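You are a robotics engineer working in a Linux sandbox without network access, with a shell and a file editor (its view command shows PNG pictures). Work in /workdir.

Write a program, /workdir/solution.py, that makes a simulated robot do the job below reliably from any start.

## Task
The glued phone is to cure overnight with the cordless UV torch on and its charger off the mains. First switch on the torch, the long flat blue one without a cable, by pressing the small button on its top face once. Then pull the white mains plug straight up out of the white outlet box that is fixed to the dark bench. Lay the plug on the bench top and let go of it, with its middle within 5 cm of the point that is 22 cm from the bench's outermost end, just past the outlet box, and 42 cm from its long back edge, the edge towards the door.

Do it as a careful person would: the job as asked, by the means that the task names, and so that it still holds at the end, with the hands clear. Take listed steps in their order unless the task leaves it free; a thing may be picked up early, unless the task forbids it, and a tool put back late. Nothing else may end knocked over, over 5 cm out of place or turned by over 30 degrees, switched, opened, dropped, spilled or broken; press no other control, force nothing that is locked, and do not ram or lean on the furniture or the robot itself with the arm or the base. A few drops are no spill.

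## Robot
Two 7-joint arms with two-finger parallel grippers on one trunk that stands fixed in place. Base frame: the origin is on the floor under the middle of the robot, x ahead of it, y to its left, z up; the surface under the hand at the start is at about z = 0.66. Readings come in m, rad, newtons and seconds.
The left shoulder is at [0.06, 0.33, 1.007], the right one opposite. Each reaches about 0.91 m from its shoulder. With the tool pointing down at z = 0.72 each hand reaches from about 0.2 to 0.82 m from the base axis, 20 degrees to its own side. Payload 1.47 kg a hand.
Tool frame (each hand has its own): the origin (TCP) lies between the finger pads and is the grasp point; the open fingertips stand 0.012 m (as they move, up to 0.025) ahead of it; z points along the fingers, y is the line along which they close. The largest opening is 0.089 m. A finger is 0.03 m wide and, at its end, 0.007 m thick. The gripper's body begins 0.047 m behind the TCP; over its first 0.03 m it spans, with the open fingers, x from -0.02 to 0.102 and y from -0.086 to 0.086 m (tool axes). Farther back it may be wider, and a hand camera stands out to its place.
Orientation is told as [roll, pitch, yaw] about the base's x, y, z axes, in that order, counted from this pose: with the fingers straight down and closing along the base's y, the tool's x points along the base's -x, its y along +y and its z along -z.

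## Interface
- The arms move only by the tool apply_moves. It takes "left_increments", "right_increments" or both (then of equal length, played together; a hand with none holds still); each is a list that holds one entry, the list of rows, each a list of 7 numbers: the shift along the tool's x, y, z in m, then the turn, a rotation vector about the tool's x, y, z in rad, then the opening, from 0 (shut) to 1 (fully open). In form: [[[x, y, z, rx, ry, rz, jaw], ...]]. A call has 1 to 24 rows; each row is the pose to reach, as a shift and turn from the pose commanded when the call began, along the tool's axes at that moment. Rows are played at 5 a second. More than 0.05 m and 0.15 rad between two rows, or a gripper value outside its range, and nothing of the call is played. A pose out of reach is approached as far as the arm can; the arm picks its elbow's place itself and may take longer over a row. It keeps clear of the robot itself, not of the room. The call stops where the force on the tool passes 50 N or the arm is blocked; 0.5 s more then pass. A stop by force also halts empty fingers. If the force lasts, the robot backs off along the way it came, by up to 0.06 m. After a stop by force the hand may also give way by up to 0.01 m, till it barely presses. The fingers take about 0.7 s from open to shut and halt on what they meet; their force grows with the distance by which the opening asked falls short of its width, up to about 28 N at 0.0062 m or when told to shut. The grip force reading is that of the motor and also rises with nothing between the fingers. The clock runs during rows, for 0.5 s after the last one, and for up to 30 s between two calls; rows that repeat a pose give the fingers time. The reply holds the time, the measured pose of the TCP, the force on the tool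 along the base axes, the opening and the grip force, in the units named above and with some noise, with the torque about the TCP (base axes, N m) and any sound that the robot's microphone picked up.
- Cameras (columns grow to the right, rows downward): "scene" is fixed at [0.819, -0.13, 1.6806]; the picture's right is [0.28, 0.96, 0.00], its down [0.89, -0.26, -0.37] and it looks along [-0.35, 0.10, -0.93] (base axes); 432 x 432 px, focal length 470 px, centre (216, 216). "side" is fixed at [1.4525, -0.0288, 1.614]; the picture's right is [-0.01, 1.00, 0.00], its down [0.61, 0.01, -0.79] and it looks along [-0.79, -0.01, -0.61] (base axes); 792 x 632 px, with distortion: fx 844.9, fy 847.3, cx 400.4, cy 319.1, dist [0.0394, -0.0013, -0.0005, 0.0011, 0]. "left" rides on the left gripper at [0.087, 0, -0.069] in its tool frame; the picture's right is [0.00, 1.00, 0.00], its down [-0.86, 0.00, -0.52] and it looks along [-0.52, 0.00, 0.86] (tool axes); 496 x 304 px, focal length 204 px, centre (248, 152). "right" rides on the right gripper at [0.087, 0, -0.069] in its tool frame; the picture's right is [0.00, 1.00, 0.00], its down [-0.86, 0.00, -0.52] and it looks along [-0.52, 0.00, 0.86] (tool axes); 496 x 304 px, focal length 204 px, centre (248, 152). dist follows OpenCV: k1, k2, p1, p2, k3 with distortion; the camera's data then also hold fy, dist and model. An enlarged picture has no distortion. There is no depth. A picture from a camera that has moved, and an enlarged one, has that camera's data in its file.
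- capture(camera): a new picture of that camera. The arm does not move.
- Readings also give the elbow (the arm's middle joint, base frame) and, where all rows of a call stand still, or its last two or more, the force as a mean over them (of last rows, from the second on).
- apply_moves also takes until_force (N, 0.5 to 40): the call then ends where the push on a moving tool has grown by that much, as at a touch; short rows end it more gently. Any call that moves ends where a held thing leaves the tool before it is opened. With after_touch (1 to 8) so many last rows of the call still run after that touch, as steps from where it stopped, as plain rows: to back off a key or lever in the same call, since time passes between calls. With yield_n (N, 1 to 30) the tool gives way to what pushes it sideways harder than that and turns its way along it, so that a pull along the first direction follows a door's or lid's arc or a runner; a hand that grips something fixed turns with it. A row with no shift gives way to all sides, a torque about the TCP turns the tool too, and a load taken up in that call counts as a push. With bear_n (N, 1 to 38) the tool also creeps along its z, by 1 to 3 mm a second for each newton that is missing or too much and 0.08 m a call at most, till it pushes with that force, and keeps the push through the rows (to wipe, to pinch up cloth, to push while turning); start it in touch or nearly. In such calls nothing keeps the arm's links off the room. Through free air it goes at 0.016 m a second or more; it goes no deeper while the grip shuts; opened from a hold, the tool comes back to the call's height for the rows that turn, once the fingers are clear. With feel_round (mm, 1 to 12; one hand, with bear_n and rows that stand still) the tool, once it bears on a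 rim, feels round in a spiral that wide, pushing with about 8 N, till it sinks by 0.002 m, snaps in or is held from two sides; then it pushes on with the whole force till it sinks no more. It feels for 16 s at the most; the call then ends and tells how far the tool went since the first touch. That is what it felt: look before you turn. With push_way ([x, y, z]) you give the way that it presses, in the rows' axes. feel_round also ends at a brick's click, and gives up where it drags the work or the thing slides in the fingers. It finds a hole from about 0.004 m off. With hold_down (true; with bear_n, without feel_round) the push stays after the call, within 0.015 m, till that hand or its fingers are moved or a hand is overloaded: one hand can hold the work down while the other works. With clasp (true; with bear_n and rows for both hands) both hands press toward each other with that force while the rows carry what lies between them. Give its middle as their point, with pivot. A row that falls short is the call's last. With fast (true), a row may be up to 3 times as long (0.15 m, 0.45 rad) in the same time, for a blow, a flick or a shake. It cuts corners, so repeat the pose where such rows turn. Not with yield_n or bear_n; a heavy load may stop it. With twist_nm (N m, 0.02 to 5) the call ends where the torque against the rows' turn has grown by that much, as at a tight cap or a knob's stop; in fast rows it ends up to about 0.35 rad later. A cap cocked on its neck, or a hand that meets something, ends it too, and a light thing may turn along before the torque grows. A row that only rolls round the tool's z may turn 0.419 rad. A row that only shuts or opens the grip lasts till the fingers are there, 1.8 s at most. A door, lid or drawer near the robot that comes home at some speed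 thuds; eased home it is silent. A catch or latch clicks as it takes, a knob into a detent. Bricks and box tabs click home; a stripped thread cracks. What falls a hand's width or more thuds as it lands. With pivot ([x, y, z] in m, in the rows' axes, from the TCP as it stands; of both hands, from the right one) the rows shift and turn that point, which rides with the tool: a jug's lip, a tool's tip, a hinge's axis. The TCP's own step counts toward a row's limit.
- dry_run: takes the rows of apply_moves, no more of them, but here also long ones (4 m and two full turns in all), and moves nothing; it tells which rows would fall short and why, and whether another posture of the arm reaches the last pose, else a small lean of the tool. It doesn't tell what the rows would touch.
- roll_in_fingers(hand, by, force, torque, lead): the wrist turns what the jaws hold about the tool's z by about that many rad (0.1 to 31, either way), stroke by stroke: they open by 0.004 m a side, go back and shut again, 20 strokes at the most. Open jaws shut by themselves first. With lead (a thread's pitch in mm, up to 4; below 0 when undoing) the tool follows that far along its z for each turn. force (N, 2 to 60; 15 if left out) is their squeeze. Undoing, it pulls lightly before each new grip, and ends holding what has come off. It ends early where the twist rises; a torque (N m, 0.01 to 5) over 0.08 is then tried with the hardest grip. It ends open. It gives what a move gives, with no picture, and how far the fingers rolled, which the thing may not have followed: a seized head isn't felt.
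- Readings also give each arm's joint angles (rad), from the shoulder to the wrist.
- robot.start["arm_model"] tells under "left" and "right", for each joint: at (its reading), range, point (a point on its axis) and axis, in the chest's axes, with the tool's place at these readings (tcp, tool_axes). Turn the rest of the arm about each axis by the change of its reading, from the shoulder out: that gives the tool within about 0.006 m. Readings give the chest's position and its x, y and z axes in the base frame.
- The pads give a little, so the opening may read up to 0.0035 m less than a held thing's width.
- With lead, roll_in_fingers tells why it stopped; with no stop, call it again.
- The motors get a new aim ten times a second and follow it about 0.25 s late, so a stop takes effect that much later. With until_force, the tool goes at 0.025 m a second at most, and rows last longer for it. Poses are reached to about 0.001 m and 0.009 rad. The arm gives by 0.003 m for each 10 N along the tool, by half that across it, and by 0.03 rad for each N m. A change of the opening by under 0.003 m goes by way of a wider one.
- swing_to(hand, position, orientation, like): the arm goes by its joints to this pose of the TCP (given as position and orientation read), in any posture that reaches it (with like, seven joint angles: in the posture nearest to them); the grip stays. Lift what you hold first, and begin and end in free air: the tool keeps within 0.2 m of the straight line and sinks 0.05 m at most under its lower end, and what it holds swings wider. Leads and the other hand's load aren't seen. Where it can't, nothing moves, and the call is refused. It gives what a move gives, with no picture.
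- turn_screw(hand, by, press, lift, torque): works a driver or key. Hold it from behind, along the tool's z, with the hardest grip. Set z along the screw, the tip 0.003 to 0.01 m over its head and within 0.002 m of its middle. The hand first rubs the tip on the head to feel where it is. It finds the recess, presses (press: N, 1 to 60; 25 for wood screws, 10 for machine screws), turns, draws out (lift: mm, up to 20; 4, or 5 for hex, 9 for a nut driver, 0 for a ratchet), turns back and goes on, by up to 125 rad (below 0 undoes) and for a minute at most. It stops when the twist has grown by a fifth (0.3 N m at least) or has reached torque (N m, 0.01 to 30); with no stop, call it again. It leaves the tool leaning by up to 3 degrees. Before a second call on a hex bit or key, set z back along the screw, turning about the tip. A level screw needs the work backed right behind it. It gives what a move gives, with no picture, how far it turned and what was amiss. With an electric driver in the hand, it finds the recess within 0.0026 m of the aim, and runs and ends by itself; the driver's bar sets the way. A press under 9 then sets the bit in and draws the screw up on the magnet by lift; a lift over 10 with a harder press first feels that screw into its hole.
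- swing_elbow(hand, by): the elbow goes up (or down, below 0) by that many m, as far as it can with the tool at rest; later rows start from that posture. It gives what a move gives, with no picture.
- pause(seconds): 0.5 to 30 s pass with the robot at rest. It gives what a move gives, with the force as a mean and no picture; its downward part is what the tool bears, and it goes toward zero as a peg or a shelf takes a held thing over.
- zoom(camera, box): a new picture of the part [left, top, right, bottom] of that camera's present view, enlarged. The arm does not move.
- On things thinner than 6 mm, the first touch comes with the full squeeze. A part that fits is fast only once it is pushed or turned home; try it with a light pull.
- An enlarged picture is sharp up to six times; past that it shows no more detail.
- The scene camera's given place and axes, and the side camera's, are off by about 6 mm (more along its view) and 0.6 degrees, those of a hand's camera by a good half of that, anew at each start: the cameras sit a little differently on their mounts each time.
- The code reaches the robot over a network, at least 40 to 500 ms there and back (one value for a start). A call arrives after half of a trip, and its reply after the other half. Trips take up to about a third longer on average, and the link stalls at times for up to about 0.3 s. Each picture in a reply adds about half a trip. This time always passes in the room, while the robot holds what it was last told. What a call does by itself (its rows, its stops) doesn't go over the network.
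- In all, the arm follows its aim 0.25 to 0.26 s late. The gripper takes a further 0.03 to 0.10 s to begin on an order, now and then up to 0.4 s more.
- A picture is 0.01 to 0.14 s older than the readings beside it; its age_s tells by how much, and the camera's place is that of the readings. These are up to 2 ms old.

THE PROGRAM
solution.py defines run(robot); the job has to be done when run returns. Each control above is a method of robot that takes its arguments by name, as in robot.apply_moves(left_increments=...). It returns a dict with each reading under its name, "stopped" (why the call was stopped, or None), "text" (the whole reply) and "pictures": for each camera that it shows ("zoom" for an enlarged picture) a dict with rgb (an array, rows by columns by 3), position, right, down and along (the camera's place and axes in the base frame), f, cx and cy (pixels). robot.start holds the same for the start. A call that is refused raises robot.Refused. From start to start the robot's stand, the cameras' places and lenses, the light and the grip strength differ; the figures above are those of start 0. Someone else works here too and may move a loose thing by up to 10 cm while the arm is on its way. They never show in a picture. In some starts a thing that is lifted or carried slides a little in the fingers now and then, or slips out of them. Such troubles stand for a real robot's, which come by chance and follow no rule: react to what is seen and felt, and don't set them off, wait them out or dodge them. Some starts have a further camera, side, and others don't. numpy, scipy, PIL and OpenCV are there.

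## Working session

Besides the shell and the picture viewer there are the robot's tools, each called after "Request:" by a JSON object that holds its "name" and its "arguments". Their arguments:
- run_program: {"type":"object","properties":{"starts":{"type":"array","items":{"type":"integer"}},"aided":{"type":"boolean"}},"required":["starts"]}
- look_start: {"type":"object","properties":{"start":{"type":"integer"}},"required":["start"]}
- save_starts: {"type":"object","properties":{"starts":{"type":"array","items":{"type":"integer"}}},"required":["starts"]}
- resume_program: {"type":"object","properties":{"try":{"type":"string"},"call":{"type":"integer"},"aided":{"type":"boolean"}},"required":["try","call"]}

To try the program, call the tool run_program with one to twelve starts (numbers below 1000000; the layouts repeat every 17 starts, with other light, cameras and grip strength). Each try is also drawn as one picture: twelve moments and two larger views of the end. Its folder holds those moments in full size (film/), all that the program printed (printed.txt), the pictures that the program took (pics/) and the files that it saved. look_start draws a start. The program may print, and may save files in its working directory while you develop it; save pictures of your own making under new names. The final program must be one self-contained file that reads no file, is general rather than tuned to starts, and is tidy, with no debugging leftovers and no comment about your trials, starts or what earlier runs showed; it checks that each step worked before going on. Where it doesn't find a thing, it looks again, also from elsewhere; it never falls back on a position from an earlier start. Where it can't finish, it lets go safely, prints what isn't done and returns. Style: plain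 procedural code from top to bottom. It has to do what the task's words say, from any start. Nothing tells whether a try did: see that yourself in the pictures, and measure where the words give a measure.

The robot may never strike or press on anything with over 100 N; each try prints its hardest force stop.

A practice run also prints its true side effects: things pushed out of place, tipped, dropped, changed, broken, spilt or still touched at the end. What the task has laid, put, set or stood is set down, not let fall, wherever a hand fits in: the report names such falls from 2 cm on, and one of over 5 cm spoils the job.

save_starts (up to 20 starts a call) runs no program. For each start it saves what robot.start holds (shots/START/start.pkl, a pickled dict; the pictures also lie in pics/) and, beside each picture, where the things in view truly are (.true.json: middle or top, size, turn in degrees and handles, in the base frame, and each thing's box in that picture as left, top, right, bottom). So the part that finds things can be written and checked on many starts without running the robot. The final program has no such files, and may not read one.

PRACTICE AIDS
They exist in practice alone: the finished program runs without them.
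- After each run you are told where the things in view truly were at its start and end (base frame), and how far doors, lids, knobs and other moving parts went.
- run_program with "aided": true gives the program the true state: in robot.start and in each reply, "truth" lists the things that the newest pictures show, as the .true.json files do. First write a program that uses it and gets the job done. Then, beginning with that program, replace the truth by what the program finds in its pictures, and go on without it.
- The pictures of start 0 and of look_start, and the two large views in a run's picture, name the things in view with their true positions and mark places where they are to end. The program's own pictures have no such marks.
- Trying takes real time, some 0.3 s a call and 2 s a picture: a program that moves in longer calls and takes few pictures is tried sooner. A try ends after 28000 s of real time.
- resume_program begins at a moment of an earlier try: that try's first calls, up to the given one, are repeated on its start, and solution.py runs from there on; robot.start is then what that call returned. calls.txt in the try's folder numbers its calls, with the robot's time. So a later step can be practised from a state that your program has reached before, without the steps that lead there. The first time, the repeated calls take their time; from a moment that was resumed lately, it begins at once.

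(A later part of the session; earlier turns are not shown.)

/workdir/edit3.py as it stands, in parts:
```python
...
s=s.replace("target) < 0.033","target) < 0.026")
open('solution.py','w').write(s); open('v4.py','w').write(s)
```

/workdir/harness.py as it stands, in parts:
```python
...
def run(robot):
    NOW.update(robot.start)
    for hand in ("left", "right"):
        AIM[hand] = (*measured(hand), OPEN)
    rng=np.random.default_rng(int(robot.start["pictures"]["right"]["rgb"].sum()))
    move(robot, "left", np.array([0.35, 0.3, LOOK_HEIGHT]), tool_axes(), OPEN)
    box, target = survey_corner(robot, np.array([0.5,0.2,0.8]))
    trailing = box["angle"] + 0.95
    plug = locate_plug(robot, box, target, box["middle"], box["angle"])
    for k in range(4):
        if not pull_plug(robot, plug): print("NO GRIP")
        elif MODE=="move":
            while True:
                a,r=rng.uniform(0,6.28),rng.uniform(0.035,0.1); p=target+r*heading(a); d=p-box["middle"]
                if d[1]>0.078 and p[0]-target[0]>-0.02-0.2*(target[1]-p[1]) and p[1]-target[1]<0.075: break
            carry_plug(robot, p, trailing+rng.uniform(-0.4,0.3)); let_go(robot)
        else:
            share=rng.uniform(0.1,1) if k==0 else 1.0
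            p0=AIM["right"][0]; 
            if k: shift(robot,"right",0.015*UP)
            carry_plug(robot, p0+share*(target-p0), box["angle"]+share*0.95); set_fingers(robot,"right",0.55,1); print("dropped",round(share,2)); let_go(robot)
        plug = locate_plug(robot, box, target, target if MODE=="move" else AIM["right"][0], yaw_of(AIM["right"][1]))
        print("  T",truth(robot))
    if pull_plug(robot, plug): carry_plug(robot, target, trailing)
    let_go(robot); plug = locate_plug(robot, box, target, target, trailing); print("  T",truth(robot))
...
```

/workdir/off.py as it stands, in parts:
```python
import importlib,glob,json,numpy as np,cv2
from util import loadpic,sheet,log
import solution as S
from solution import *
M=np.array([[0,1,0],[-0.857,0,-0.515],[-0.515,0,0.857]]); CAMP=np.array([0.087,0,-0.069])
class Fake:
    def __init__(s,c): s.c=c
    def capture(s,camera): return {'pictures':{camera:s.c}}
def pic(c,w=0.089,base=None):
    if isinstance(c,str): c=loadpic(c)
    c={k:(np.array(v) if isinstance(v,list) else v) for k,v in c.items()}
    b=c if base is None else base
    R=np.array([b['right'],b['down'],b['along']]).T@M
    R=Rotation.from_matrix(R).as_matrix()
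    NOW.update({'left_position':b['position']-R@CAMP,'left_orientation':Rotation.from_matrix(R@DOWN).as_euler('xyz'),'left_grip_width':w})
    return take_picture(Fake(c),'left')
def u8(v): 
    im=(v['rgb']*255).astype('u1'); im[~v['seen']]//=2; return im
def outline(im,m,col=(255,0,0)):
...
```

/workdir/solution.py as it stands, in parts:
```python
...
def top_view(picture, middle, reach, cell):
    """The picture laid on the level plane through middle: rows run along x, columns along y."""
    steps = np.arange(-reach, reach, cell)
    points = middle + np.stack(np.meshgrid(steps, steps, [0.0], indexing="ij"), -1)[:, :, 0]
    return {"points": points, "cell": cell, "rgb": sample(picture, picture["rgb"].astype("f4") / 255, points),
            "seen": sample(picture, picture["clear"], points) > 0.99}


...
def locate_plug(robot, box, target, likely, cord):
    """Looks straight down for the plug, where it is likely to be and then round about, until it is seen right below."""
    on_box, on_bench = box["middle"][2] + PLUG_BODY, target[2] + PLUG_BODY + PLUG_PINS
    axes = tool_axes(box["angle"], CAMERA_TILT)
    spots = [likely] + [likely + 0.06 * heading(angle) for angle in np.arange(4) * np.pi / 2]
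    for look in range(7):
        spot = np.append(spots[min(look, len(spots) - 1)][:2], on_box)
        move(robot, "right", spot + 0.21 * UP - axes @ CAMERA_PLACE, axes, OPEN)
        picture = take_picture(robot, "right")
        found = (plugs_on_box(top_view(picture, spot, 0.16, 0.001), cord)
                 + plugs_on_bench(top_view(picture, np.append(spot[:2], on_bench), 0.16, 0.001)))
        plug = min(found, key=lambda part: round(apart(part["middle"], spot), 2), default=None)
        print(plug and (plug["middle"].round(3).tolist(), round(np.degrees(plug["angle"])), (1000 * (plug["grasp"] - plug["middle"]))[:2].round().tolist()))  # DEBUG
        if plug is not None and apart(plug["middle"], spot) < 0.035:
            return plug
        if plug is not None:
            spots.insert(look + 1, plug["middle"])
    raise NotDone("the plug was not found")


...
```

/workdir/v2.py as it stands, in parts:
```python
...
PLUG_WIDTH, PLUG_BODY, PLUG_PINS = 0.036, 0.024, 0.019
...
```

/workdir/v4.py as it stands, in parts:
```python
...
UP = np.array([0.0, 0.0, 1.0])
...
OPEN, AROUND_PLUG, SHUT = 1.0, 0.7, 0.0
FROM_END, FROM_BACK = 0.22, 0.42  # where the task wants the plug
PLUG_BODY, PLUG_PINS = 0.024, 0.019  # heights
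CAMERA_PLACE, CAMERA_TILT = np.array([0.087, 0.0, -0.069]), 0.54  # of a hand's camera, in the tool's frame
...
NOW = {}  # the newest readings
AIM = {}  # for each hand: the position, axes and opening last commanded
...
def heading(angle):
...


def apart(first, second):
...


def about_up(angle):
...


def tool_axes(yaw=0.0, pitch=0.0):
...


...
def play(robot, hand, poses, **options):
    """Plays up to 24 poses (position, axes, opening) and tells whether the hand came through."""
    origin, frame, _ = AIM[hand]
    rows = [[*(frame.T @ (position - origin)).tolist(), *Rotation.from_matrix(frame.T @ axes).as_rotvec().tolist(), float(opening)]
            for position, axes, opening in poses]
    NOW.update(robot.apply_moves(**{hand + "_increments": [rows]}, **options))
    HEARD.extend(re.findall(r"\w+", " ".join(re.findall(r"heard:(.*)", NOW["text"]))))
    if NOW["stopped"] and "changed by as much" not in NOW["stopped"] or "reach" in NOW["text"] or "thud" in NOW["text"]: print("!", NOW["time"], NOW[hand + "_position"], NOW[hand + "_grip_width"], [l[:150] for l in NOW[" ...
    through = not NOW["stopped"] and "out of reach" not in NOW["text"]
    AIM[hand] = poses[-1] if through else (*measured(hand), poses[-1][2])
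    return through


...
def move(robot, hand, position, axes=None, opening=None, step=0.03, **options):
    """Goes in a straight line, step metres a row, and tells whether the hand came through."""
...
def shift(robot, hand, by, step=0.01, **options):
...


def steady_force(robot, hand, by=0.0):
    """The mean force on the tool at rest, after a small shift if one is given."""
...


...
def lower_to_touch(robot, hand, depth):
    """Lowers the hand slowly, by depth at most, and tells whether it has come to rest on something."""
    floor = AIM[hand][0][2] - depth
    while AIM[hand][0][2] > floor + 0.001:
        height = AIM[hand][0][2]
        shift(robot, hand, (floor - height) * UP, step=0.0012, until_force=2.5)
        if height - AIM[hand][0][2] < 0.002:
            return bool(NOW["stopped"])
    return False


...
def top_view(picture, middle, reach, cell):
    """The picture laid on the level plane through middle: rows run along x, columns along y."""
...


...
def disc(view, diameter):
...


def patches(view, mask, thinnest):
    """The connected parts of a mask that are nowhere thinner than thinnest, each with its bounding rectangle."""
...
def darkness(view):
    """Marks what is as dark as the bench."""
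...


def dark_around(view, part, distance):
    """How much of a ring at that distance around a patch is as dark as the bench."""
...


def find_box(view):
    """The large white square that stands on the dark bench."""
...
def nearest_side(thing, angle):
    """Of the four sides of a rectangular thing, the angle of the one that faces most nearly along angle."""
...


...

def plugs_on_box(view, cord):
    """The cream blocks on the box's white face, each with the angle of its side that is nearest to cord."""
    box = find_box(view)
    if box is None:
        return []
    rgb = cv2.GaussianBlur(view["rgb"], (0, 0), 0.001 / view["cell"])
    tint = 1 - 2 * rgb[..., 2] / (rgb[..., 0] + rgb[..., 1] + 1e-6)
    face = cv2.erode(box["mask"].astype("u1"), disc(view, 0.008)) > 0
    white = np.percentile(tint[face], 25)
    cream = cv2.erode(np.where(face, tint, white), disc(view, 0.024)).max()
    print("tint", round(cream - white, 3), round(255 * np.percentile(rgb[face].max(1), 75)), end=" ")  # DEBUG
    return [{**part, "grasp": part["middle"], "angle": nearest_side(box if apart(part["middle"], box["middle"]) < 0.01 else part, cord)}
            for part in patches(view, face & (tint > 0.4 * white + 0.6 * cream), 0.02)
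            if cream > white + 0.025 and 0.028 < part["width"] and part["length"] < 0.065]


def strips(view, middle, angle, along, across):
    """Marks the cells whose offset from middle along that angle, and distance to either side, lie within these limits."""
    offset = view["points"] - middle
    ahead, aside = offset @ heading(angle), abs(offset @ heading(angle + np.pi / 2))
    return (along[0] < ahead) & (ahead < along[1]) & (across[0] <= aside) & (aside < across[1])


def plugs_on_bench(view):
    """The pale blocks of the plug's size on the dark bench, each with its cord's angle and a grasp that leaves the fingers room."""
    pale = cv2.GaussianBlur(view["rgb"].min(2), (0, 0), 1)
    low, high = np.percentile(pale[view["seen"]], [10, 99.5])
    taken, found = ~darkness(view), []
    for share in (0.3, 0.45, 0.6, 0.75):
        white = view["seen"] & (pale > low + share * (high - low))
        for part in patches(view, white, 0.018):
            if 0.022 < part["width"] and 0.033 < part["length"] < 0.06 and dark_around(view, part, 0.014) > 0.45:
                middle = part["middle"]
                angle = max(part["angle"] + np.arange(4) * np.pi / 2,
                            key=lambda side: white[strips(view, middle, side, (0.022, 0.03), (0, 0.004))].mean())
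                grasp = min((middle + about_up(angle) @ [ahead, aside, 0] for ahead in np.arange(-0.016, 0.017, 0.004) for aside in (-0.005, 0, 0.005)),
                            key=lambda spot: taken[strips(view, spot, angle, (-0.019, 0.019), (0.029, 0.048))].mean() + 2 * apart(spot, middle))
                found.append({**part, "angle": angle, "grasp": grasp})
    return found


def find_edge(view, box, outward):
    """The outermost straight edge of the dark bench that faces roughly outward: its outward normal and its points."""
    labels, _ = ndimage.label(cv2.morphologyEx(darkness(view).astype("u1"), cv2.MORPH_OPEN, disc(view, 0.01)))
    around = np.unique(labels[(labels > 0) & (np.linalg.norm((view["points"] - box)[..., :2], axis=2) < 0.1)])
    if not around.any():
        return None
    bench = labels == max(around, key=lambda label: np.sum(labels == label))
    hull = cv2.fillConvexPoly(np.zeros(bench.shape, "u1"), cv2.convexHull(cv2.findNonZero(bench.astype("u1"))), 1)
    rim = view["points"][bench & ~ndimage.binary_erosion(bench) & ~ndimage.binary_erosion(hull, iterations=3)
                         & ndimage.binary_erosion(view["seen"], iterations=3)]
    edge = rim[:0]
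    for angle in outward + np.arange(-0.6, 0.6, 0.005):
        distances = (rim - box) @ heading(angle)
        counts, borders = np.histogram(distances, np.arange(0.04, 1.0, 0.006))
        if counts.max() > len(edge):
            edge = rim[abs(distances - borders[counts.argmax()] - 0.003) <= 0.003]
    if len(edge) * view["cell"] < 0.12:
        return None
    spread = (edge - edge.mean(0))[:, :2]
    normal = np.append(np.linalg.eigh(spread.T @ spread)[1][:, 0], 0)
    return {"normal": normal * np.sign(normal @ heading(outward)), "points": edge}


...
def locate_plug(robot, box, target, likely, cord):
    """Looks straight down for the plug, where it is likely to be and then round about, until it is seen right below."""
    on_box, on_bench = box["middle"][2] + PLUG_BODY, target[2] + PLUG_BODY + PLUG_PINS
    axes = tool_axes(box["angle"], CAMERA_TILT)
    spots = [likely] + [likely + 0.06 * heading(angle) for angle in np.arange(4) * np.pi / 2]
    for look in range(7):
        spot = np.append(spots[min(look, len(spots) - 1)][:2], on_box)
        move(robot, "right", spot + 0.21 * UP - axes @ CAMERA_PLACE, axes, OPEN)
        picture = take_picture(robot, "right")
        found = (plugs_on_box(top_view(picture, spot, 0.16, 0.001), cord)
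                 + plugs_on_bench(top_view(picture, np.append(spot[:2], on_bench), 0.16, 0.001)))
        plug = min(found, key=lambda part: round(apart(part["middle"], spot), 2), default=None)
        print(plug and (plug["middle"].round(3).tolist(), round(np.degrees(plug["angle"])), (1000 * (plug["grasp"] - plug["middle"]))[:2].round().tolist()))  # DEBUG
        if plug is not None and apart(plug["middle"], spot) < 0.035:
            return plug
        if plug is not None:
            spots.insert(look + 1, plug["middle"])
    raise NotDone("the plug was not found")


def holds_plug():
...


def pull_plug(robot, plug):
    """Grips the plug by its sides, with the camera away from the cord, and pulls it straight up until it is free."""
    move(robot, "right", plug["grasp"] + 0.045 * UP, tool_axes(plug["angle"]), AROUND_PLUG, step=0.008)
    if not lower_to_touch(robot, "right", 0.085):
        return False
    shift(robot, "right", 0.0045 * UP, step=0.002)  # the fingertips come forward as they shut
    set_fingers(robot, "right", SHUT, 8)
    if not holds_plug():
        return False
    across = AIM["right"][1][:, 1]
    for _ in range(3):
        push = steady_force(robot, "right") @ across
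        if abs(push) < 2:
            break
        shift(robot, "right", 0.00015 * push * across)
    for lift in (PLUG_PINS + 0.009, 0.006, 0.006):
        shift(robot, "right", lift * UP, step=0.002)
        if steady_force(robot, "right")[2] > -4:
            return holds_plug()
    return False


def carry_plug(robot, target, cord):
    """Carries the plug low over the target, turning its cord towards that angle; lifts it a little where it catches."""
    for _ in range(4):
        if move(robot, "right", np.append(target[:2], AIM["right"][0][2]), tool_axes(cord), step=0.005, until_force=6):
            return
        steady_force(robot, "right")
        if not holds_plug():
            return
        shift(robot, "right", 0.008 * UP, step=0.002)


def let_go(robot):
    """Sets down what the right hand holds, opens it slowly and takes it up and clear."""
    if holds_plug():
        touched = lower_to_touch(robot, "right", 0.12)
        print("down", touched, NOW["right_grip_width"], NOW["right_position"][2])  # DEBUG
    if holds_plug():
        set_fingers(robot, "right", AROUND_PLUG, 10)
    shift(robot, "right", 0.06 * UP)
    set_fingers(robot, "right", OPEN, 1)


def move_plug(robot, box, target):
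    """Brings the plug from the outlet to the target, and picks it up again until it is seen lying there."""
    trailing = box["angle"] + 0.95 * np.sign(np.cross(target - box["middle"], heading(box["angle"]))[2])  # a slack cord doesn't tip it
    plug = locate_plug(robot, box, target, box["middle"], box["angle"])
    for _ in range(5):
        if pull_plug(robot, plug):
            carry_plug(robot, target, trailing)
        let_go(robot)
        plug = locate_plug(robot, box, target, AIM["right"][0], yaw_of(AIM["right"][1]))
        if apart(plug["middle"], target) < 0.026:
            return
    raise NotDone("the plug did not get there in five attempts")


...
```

View /workdir/pics/o.png

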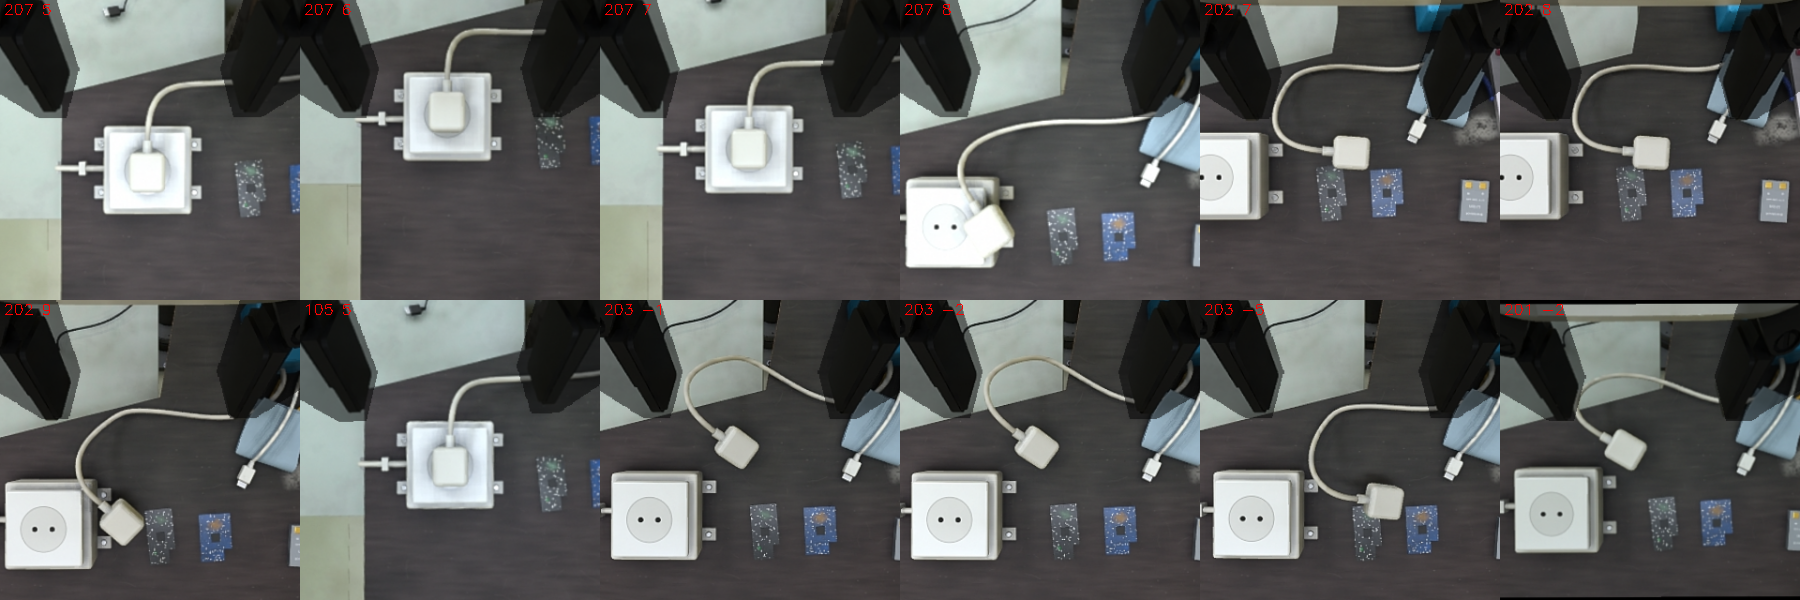

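```bash
cd /workdir; cat > edit4.py <<'E'
s=open('v4.py').read()
a=s.index('def plugs_on_box'); b=s.index('def find_edge')
s=s[:a]+'''def plugs_on_box(view, cord):
    """The cream blocks on the box's white face, each with the angle of its side that is nearest to cord."""
    box = find_box(view)
    if box is None:
        return []
    rgb = cv2.GaussianBlur(view["rgb"], (0, 0), 0.001 / view["cell"])
    tint = 1 - 2 * rgb[..., 2] / (rgb[..., 0] + rgb[..., 1] + 1e-6)
    face = cv2.erode(box["mask"].astype("u1"), disc(view, 0.008)) > 0
    white = np.percentile(tint[face], 25)
    cream = cv2.erode(np.where(face, tint, white), disc(view, 0.024)).max()
    parts = [part for part in patches(view, face & (tint > 0.4 * white + 0.6 * cream), 0.02)
             if cream > white + 0.025 and 0.028 < part["width"] and part["length"] < 0.065]
    socket = rgb[strips(view, box["middle"], 0, (-0.02, 0.02), (0, 0.02))].max(1)
    print("tint", round(cream - white, 3), round(float(socket.min() / np.median(socket)), 2), end=" ")  # DEBUG
    if not parts and socket.min() > 0.55 * np.median(socket):
        parts = [box]  # glare can bleach the plug, but it still hides the socket's holes
    found = []
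    for part in parts:
        seated = apart(part["middle"], box["middle"]) < 0.008
        found.append({**part, "angle": nearest_side(box if seated else part, cord), "grasp": part["middle"], "seated": seated})
    return found


def strips(view, middle, angle, along, across):
    """Marks the cells whose offset from middle along that angle, and distance to either side, lie within these limits."""
    offset = view["points"] - middle
    ahead, aside = offset @ heading(angle), abs(offset @ heading(angle + np.pi / 2))
    return (along[0] < ahead) & (ahead < along[1]) & (across[0] <= aside) & (aside < across[1])


def free_grasp(view, middle, angle):
    """The spot near a loose plug's middle from which both fingers come down on bare bench."""
    taken = ~darkness(view)
    spots = [middle + about_up(angle) @ [ahead, aside, 0] for ahead in np.arange(-0.012, 0.013, 0.004) for aside in (-0.005, 0, 0.005)]
    return min(spots, key=lambda spot: taken[strips(view, spot, angle, (-0.021, 0.019), (0.029, 0.046))].mean() + 2 * apart(spot, middle))


def plugs_on_bench(view, cord):
    """The pale blocks of the plug's size on the dark bench, each with the angle of the side that its cord comes out of."""
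    pale = cv2.GaussianBlur(view["rgb"].min(2), (0, 0), 1)
    low, high = np.percentile(pale[view["seen"]], [10, 99.5])
    found = []
    for share in (0.3, 0.45, 0.6, 0.75):
        white = view["seen"] & (pale > low + share * (high - low))
        for part in patches(view, white, 0.018):
            if (0.022 < part["width"] and 0.033 < part["length"] < 0.06 and part["fill"] > 0.75
                    and apart(part["middle"], view["points"].mean((0, 1))) < 0.125 and dark_around(view, part, 0.014) > 0.45):
                stubs = {side: white[strips(view, part["middle"], side, (0.023, 0.031), (0, 0.004))].mean()
                         - white[strips(view, part["middle"], side, (0.023, 0.031), (0.009, 0.015))].mean()
                         for side in part["angle"] + np.arange(4) * np.pi / 2}
                angle = max(stubs, key=lambda side: stubs[side] + 0.2 * np.cos(side - cord))
                found.append({**part, "angle": angle, "grasp": free_grasp(view, part["middle"], angle), "seated": False})
    return found


'''+s[b:]
s=s.replace('''0.16, 0.001)))
        plug = min(found, key=lambda part: round(apart(part["middle"], spot), 2), default=None)''','''0.16, 0.001), cord))
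        plug = min(found, default=None, key=lambda part: apart(part["middle"], spot)
                   + 2 * abs(part["length"] - PLUG_LENGTH) + 2 * abs(part["width"] - PLUG_WIDTH))''')
s=s.replace("PLUG_BODY, PLUG_PINS = 0.024, 0.019  # heights","PLUG_LENGTH, PLUG_WIDTH, PLUG_BODY, PLUG_PINS = 0.04, 0.036, 0.024, 0.019  # the last two are heights")
s=s.replace('''    move(robot, "right", plug["grasp"] + 0.045 * UP, tool_axes(plug["angle"]), AROUND_PLUG, step=0.008)''',
'''    lean = 0.0 if plug["seated"] else 0.3  # a loose plug may lie where only a leaning hand reaches
    move(robot, "right", plug["grasp"] + 0.045 * UP, tool_axes(plug["angle"], lean), AROUND_PLUG, step=0.008)''')
a=s.index('def carry_plug'); b=s.index('def let_go')
s=s[:a]+'''def carry_plug(robot, spot, turn):
    """Carries the plug low to above spot while turning it; lifts it a little where it catches."""
    axes = about_up(turn) @ AIM["right"][1]
    for _ in range(4):
        if move(robot, "right", np.append(spot[:2], AIM["right"][0][2]), axes, step=0.005, until_force=6):
            return
        steady_force(robot, "right")
        if not holds_plug():
            return
        shift(robot, "right", 0.008 * UP, step=0.002)


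'''+s[b:]
s=s.replace('''            carry_plug(robot, target, trailing)
''','''            turn = trailing - plug["angle"]
            carry_plug(robot, target + about_up(turn) @ (plug["grasp"] - plug["middle"]), turn)
''')
s=s.replace('''        if height - AIM[hand][0][2] < 0.002:
''','''        if "left the tool" in NOW["text"]:
            return False
        if height - AIM[hand][0][2] < 0.002:
''')
s=s.replace('''[l[:150] for l''','''[l[:60] for l''').replace('print("!", NOW["time"], NOW[hand + "_position"], NOW[hand + "_grip_width"],','print("!", np.round(NOW[hand + "_position"], 3),')
open('solution.py','w').write(s); open('v5.py','w').write(s)
E
python edit4.py
cat > t18.py <<'E'
from off import *
import sys,io,contextlib
for s in (105,201,202,203,207,208):
    fs=sorted(glob.glob(f'runs/023_start{s}/pics/*right.png'))[5:]
    last=None
    for f in fs:
        p=pic(f)
        if last is not None and np.linalg.norm(last-p['position'])<0.001: continue
        last=p['position']; spot=np.append(last[:2],0.82)
        b=io.StringIO()
        with contextlib.redirect_stdout(b):
            found=plugs_on_box(top_view(p,spot,0.16,0.001),3.6)+plugs_on_bench(top_view(p,spot-[0,0,0.02],0.16,0.001),3.6)
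        plug = min(found, default=None, key=lambda part: apart(part["middle"], spot)+ 2 * abs(part["length"] - PLUG_LENGTH) + 2 * abs(part["width"] - PLUG_WIDTH))
        far=[q['middle'][:2].round(2).tolist() for q in found if apart(q['middle'],plug['middle'])>0.015]
        print(s,b.getvalue(),plug and (plug['middle'].round(3).tolist(),round(np.degrees(plug['angle'])),(1000*(plug['grasp']-plug['middle']))[:2].round().tolist(),round(plug['length'],3),round(plug['fill'],2)),far or '')
E
python t18.py
```

```text
105 tint 0.048 0.58  ([0.754, -0.2, 0.82], 180, [0.0, 0.0], 0.042, 0.85) 
105 tint 0.012 0.95  ([0.734, -0.121, 0.8], 231, [4.0, 12.0], 0.041, 0.86) [[0.58, -0.12]]
105 tint 0.008 0.28  ([0.734, -0.121, 0.8], 230, [4.0, 12.0], 0.04, 0.85) 
105 tint 0.012 0.95  ([0.725, -0.109, 0.8], 241, [-4.0, 2.0], 0.041, 0.86) [[0.58, -0.12]]
105 tint 0.006 0.91  ([0.726, -0.109, 0.8], 239, [0.0, 0.0], 0.041, 0.86) [[0.61, -0.14]]
105 tint 0.011 0.95  ([0.708, -0.118, 0.8], 239, [2.0, 13.0], 0.039, 0.84) [[0.58, -0.12]]
105 tint 0.005 0.28  ([0.708, -0.119, 0.8], 236, [7.0, 10.0], 0.04, 0.85) 
105 tint 0.011 0.95  ([0.717, -0.104, 0.8], 243, [0.0, 0.0], 0.041, 0.87) [[0.58, -0.12]]
105 tint 0.006 0.91  ([0.718, -0.104, 0.8], 242, [0.0, 0.0], 0.041, 0.87) [[0.6, -0.13]]
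105 tint 0.011 0.88  ([0.676, -0.101, 0.8], 243, [-4.0, 2.0], 0.041, 0.88) [[0.58, -0.12]]
201 tint 0.046 0.55  ([0.706, -0.25, 0.82], 180, [0.0, 0.0], 0.04, 0.89) 
201 tint 0.014 0.3  ([0.725, -0.17, 0.8], 229, [4.0, -3.0], 0.042, 0.83) 
201  ([0.731, -0.173, 0.8], 225, [12.0, 5.0], 0.039, 0.85) 
201 tint 0.011 0.27  ([0.711, -0.17, 0.8], 231, [-4.0, 3.0], 0.04, 0.82) 
201 tint 0.007 0.28  ([0.713, -0.171, 0.8], 318, [-6.0, -1.0], 0.042, 0.84) 
201 tint 0.013 0.29  ([0.717, -0.171, 0.8], 233, [6.0, 0.0], 0.04, 0.84) 
201 tint 0.004 0.29  ([0.72, -0.174, 0.8], 227, [4.0, 12.0], 0.04, 0.82) 
201 tint 0.007 0.27  ([0.704, -0.157, 0.8], 243, [0.0, 0.0], 0.04, 0.86) 
201  ([0.707, -0.158, 0.8], 239, [10.0, 8.0], 0.04, 0.85) 
201 tint 0.004 0.31  ([0.634, -0.165, 0.8], 240, [-0.0, 9.0], 0.041, 0.86) 
202 tint 0.047 0.51  ([0.708, -0.202, 0.82], 180, [0.0, 0.0], 0.043, 0.88) 
202 tint 0.013 0.23  ([0.681, -0.049, 0.8], 266, [5.0, -0.0], 0.04, 0.87) 
202  ([0.683, -0.049, 0.8], 267, [0.0, 4.0], 0.041, 0.85) 
202 tint 0.012 0.24  ([0.703, -0.118, 0.8], 229, [-1.0, 6.0], 0.041, 0.85) 
202 tint 0.005 0.22  ([0.704, -0.117, 0.8], 225, [5.0, 12.0], 0.041, 0.85) 
202 tint 0.012 0.26  ([0.679, -0.096, 0.8], 245, [0.0, 0.0], 0.041, 0.87) 
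202 tint 0.007 0.19  ([0.68, -0.096, 0.8], 243, [0.0, 0.0], 0.04, 0.88) 
202 tint 0.009 0.26  ([0.611, -0.051, 0.8], 255, [0.0, 0.0], 0.041, 0.85) 
202  ([0.611, -0.05, 0.8], 254, [0.0, 0.0], 0.041, 0.87) 
202 tint 0.012 0.22  ([0.631, -0.086, 0.8], 236, [0.0, 0.0], 0.041, 0.85) 
203 tint 0.051 0.52  ([0.705, -0.198, 0.82], 180, [0.0, 0.0], 0.042, 0.9) 
203 tint 0.008 0.96  ([0.722, -0.117, 0.8], 231, [4.0, -3.0], 0.04, 0.85) [[0.53, -0.12]]
203 tint 0.009 0.2  ([0.723, -0.117, 0.8], 225, [5.0, 12.0], 0.041, 0.86) 
203 tint 0.014 0.2  ([0.701, -0.12, 0.8], 225, [2.0, 9.0], 0.041, 0.82) 
203 tint 0.009 0.18  ([0.702, -0.119, 0.8], 225, [5.0, 12.0], 0.04, 0.86) 
203 tint 0.014 0.2  ([0.706, -0.118, 0.8], 236, [0.0, 9.0], 0.04, 0.82) 
203 tint 0.008 0.19  ([0.706, -0.118, 0.8], 228, [4.0, 12.0], 0.04, 0.85) 
203 tint 0.013 0.2  ([0.687, -0.053, 0.8], 266, [5.0, 4.0], 0.039, 0.85) 
203 tint 0.008 0.17  ([0.688, -0.053, 0.8], 261, [2.0, 12.0], 0.041, 0.85) 
203 tint 0.01 0.21  ([0.626, -0.103, 0.8], 234, [-4.0, 3.0], 0.04, 0.86) 
207 tint 0.023 0.51  None 
207 tint 0.047 0.7  ([0.758, -0.2, 0.82], 180, [0.0, 0.0], 0.045, 0.85) 
207 tint 0.044 0.73  ([0.756, -0.2, 0.82], 180, [0.0, 0.0], 0.043, 0.88) 
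207 tint 0.017 0.94  ([0.581, -0.118, 0.82], 184, [0.0, 0.0], 0.101, 0.81) 
207 tint 0.003 0.31  None 
207 tint 0.041 0.29  ([0.751, -0.15, 0.82], 225, [0.0, 0.0], 0.038, 0.82) 
207 tint 0.008 0.29  ([0.707, -0.05, 0.8], 243, [1.0, 13.0], 0.04, 0.89) 
207  ([0.708, -0.05, 0.8], 243, [-10.0, -8.0], 0.04, 0.88) 
207 tint 0.017 0.27  ([0.722, -0.015, 0.8], 263, [3.0, -13.0], 0.041, 0.86) 
207  ([0.722, -0.014, 0.8], 263, [-6.0, -11.0], 0.04, 0.86) 
207 tint 0.018 0.25  ([0.737, -0.039, 0.8], 247, [8.0, 5.0], 0.041, 0.88) 
207  ([0.737, -0.039, 0.8], 246, [0.0, 13.0], 0.041, 0.86) [[0.67, 0.03]]
207 tint 0.015 0.29  ([0.675, -0.091, 0.8], 225, [0.0, 0.0], 0.041, 0.85) 
208 tint 0.047 0.56  ([0.704, -0.246, 0.82], 180, [0.0, 0.0], 0.042, 0.88) 
208 tint 0.009 0.89  ([0.621, -0.113, 0.8], 256, [0.0, 0.0], 0.041, 0.87) [[0.53, -0.17]]
208 tint 0.009 0.96  ([0.717, -0.134, 0.8], 237, [-4.0, 3.0], 0.041, 0.86) [[0.53, -0.17]]
208  ([0.717, -0.134, 0.8], 236, [0.0, 0.0], 0.042, 0.87) 
208 tint 0.009 0.96  ([0.702, -0.123, 0.8], 245, [5.0, -2.0], 0.042, 0.87) [[0.53, -0.17]]
208 tint 0.007 0.27  ([0.702, -0.123, 0.8], 243, [1.0, -9.0], 0.042, 0.87) 
208 tint 0.01 0.97  ([0.732, -0.136, 0.8], 235, [3.0, 13.0], 0.042, 0.86) [[0.53, -0.17]]
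208  ([0.733, -0.135, 0.8], 235, [0.0, 0.0], 0.042, 0.86) 
208 tint 0.01 0.84  ([0.633, -0.143, 0.8], 238, [-4.0, 3.0], 0.041, 0.85) [[0.53, -0.17]]
```

```bash
cd /workdir; cat > edit5.py <<'E'
s=open('v5.py').read()
s=s.replace('''    """The cream blocks on the box's white face, each with the angle of its side that is nearest to cord."""
    box = find_box(view)
    if box is None:
''','''    """The cream blocks on the box in the view's middle, each with the angle of its side that is nearest to cord."""
    box = find_box(view)
    if box is None or apart(box["middle"], view["middle"]) > 0.04:
''')
s=s.replace("socket.min() > 0.55 *","socket.min() > 0.42 *").replace("stubs[side] + 0.2 *","stubs[side] + 0.5 *")
s=s.replace('''view["points"].mean((0, 1))''','''view["middle"]''')
s=s.replace('''return {"points": points, "cell": cell,''','''return {"middle": middle, "points": points, "cell": cell,''')
s=s.replace('''    on_box, on_bench = box["middle"][2] + PLUG_BODY, target[2] + PLUG_BODY + PLUG_PINS
''','''    on_box, on_bench = box["middle"] + PLUG_BODY * UP, target[2] + PLUG_BODY + PLUG_PINS
''')
s=s.replace('''[:2], on_box)''','''[:2], on_box[2])''').replace('''plugs_on_box(top_view(picture, spot, 0.16, 0.001), cord)''','''plugs_on_box(top_view(picture, on_box, 0.11, 0.001), cord)''')
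open('solution.py','w').write(s); open('v5.py','w').write(s)
E
python edit5.py; sed -i 's/plugs_on_box(top_view(p,spot,0.16,0.001),3.6)/plugs_on_box(top_view(p,np.array({105:[.742,-.2,.82],207:[.742,-.2,.82],201:[.695,-.25,.81],208:[.695,-.25,.82]}.get(s,[.69,-.2,.82])),0.11,0.001),3.9)/; s/0.001),3.6)/0.001),3.9)/' t18.py; python t18.py | cut -c1-100
```

```text
105 tint 0.048 0.58  ([0.754, -0.2, 0.82], 180, [0.0, 0.0], 0.042, 0.85) 
105 tint 0.005 0.28  ([0.734, -0.121, 0.8], 231, [4.0, 12.0], 0.041, 0.86) 
105 tint 0.008 0.28  ([0.734, -0.121, 0.8], 230, [4.0, 12.0], 0.04, 0.85) 
105 tint 0.003 0.32  ([0.725, -0.109, 0.8], 241, [-4.0, 2.0], 0.041, 0.86) 
105 tint 0.006 0.27  ([0.726, -0.109, 0.8], 239, [0.0, 0.0], 0.041, 0.86) 
105 tint 0.005 0.29  ([0.708, -0.118, 0.8], 239, [2.0, 13.0], 0.039, 0.84) 
105 tint 0.005 0.31  ([0.708, -0.119, 0.8], 236, [7.0, 10.0], 0.04, 0.85) 
105 tint 0.004 0.3  ([0.717, -0.104, 0.8], 243, [0.0, 0.0], 0.041, 0.87) 
105 tint 0.006 0.28  ([0.718, -0.104, 0.8], 242, [0.0, 0.0], 0.041, 0.87) 
105 tint 0.002 0.3  ([0.676, -0.101, 0.8], 243, [-4.0, 2.0], 0.041, 0.88) 
201 tint 0.047 0.55  ([0.706, -0.251, 0.81], 180, [0.0, 0.0], 0.043, 0.88) 
201 tint 0.014 0.26  ([0.725, -0.17, 0.8], 229, [4.0, -3.0], 0.042, 0.83) 
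201  ([0.731, -0.173, 0.8], 225, [12.0, 5.0], 0.039, 0.85) 
201 tint 0.011 0.27  ([0.711, -0.17, 0.8], 231, [-4.0, 3.0], 0.04, 0.82) 
201 tint 0.007 0.27  ([0.713, -0.171, 0.8], 228, [4.0, 12.0], 0.042, 0.84) 
201 tint 0.013 0.27  ([0.717, -0.171, 0.8], 233, [6.0, 0.0], 0.04, 0.84) 
201 tint 0.005 0.26  ([0.72, -0.174, 0.8], 227, [4.0, 12.0], 0.04, 0.82) 
201 tint 0.007 0.26  ([0.704, -0.157, 0.8], 243, [0.0, 0.0], 0.04, 0.86) 
201 tint 0.006 0.26  ([0.707, -0.158, 0.8], 239, [10.0, 8.0], 0.04, 0.85) 
201 tint 0.004 0.29  ([0.634, -0.165, 0.8], 240, [-0.0, 9.0], 0.041, 0.86) 
202 tint 0.047 0.51  ([0.708, -0.202, 0.82], 180, [0.0, 0.0], 0.042, 0.87) 
202 tint 0.013 0.25  ([0.681, -0.049, 0.8], 266, [5.0, -0.0], 0.04, 0.87) 
202 tint 0.008 0.2  ([0.683, -0.049, 0.8], 267, [0.0, 4.0], 0.041, 0.85) 
202 tint 0.012 0.22  ([0.703, -0.118, 0.8], 229, [-1.0, 6.0], 0.041, 0.85) 
202 tint 0.005 0.19  ([0.704, -0.117, 0.8], 225, [5.0, 12.0], 0.041, 0.85) 
202 tint 0.012 0.25  ([0.679, -0.096, 0.8], 245, [0.0, 0.0], 0.041, 0.87) 
202 tint 0.007 0.19  ([0.68, -0.096, 0.8], 243, [0.0, 0.0], 0.04, 0.88) 
202 tint 0.01 0.24  ([0.611, -0.051, 0.8], 255, [0.0, 0.0], 0.041, 0.85) 
202 tint 0.0 0.24  ([0.611, -0.05, 0.8], 254, [0.0, 0.0], 0.041, 0.87) 
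202 tint 0.012 0.25  ([0.631, -0.086, 0.8], 236, [0.0, 0.0], 0.041, 0.85) 
203 tint 0.051 0.54  ([0.704, -0.198, 0.82], 180, [0.0, 0.0], 0.042, 0.88) 
203 tint 0.001 0.21  ([0.722, -0.117, 0.8], 231, [4.0, -3.0], 0.04, 0.85) 
203  ([0.723, -0.117, 0.8], 225, [5.0, 12.0], 0.041, 0.86) 
203 tint 0.014 0.2  ([0.701, -0.12, 0.8], 225, [2.0, 9.0], 0.041, 0.82) 
203 tint 0.009 0.17  ([0.702, -0.119, 0.8], 225, [5.0, 12.0], 0.04, 0.86) 
203 tint 0.015 0.21  ([0.706, -0.118, 0.8], 236, [0.0, 9.0], 0.04, 0.82) 
203 tint 0.008 0.19  ([0.706, -0.118, 0.8], 228, [4.0, 12.0], 0.04, 0.85) 
203 tint 0.013 0.21  ([0.687, -0.053, 0.8], 266, [5.0, 4.0], 0.039, 0.85) 
203 tint 0.008 0.19  ([0.688, -0.053, 0.8], 261, [2.0, 12.0], 0.041, 0.85) 
203 tint 0.01 0.22  ([0.626, -0.103, 0.8], 234, [-4.0, 3.0], 0.04, 0.86) 
207 tint 0.023 0.51  ([0.754, -0.2, 0.82], 180, [0.0, 0.0], 0.09, 0.91) 
207 tint 0.046 0.69  ([0.758, -0.2, 0.82], 180, [0.0, 0.0], 0.044, 0.89) 
207 tint 0.044 0.72  ([0.756, -0.2, 0.82], 180, [0.0, 0.0], 0.043, 0.87) 
207 tint 0.004 0.27  None 
207 tint 0.003 0.31  None 
207 tint 0.041 0.3  ([0.751, -0.15, 0.82], 225, [0.0, 0.0], 0.038, 0.81) 
207 tint 0.009 0.29  ([0.707, -0.05, 0.8], 243, [1.0, 13.0], 0.04, 0.89) 
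207 tint 0.005 0.26  ([0.708, -0.05, 0.8], 243, [-10.0, -8.0], 0.04, 0.88) 
207 tint 0.017 0.31  ([0.722, -0.015, 0.8], 263, [3.0, -13.0], 0.041, 0.86) 
207 tint 0.006 0.24  ([0.722, -0.014, 0.8], 263, [-6.0, -11.0], 0.04, 0.86) [[0.78, 0.09]]
207 tint 0.018 0.27  ([0.737, -0.039, 0.8], 247, [8.0, 5.0], 0.041, 0.88) 
207 tint 0.014 0.28  ([0.737, -0.039, 0.8], 246, [0.0, 13.0], 0.041, 0.86) [[0.67, 0.03]]
207 tint 0.015 0.3  ([0.675, -0.091, 0.8], 225, [0.0, 0.0], 0.041, 0.85) 
208 tint 0.047 0.55  ([0.704, -0.246, 0.82], 180, [0.0, 0.0], 0.042, 0.9) 
208 tint 0.011 0.3  ([0.621, -0.113, 0.8], 256, [0.0, 0.0], 0.041, 0.87) 
208 tint 0.011 0.31  ([0.717, -0.134, 0.8], 237, [-4.0, 3.0], 0.041, 0.86) 
208  ([0.717, -0.134, 0.8], 236, [0.0, 0.0], 0.042, 0.87) 
208 tint 0.01 0.28  ([0.702, -0.123, 0.8], 245, [5.0, -2.0], 0.042, 0.87) 
208 tint 0.007 0.29  ([0.702, -0.123, 0.8], 243, [1.0, -9.0], 0.042, 0.87) 
208 tint 0.008 0.28  ([0.732, -0.136, 0.8], 235, [3.0, 13.0], 0.042, 0.86) 
208  ([0.733, -0.135, 0.8], 235, [0.0, 0.0], 0.042, 0.86) 
208 tint 0.011 0.31  ([0.633, -0.143, 0.8], 238, [-4.0, 3.0], 0.041, 0.85) 
```

```bash
cd /workdir; python - <<'E'
s=open('v5.py').read()
s=s.replace('''                found.append({**part, "angle": angle, "grasp": free''','''                found.append({**part, "stub":stubs[angle], "share":share, "angle": angle, "grasp": free''')
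open('solution.py','w').write(s)
t=open('t18.py').read()
t=t[:t.index("        far=")]+'''        if plug and 'stub' in plug: print(round(plug['stub'],2),[('far',round(q['stub'],2)) for q in found if 'stub' in q and apart(q['middle'],plug['middle'])>0.015] or '',end=' ')
'''
open('t19.py','w').write(t)
E
python t19.py
```

```text
0.67  0.92  0.97  0.82  0.47  0.77  0.62  0.97  0.98  0.31  0.82  0.37  0.52  0.5  0.74  0.63  0.94  0.98  0.91  0.92  0.67  1.0  0.88  1.0  0.8  0.95  0.68  0.5  0.97  0.26  0.68  0.5  0.61  0.61  0.91  0.8  0.91  0.93  0.9  0.91 [('far', np.float64(0.0))] 0.92  0.94 [('far', np.float64(0.57))] 0.95  0.97  0.75  0.95  0.91  0.95  0.75  0.97  0.95  
```

```bash
cd /workdir; python - <<'E'
s=open('v5.py').read()
a=s.index('def plugs_on_bench'); b=s.index('def find_edge')
s=s[:a]+'''def plugs_on_bench(view, cord):
    """The cream blocks of the plug's size on the dark bench, each with the angle of the side that its cord comes out of."""
    pale = cv2.GaussianBlur(view["rgb"].min(2), (0, 0), 1)
    low, high = np.percentile(pale[view["seen"]], [10, 99.5])
    found = []
    for share in (0.3, 0.45, 0.6, 0.75):
        white = view["seen"] & (pale > low + share * (high - low))
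        for part in patches(view, white, 0.018):
            red, _, blue = view["rgb"][part["mask"]].mean(0)
            if not (0.022 < part["width"] and 0.033 < part["length"] < 0.06 and part["fill"] > 0.75 and red > 0.85 * blue
                    and apart(part["middle"], view["middle"]) < 0.125 and dark_around(view, part, 0.014) > 0.45):
                continue
            stubs = {side: white[strips(view, part["middle"], side, (0.023, 0.031), (0, 0.004))].mean()
                     - white[strips(view, part["middle"], side, (0.023, 0.031), (0.009, 0.015))].mean()
                     for side in part["angle"] + np.arange(4) * np.pi / 2}
            angle = max(stubs, key=lambda side: stubs[side] + 0.5 * np.cos(side - cord))
            if stubs[angle] > 0.15:
                found.append({**part, "angle": angle, "grasp": free_grasp(view, part["middle"], angle), "seated": False})
    return found


'''+s[b:]
s=s.replace('''    print("tint", round(cream - white, 3), round(float(socket.min() / np.median(socket)), 2), end=" ")  # DEBUG\n''','')
open('solution.py','w').write(s); open('v5.py','w').write(s)
h=open('harness.py').read()
h=h.replace('carry_plug(robot, p, trailing+rng.uniform(-0.4,0.3))','carry_plug(robot, p, trailing+rng.uniform(-0.4,0.3)-plug["angle"])')
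h=h.replace('''box["angle"]+share*0.95)''','''box["angle"]+share*0.95-plug["angle"])''').replace('carry_plug(robot, target, trailing)','carry_plug(robot, target+about_up(trailing-plug["angle"])@(plug["grasp"]-plug["middle"]), trailing-plug["angle"])')
h=h.replace("for k in range(4):","for k in range(3):")
open('harness.py','w').write(h)
E
python t18.py | grep -c None; python t18.py | grep '\[\['; python harness.py v5.py drop
```

```text
2
```

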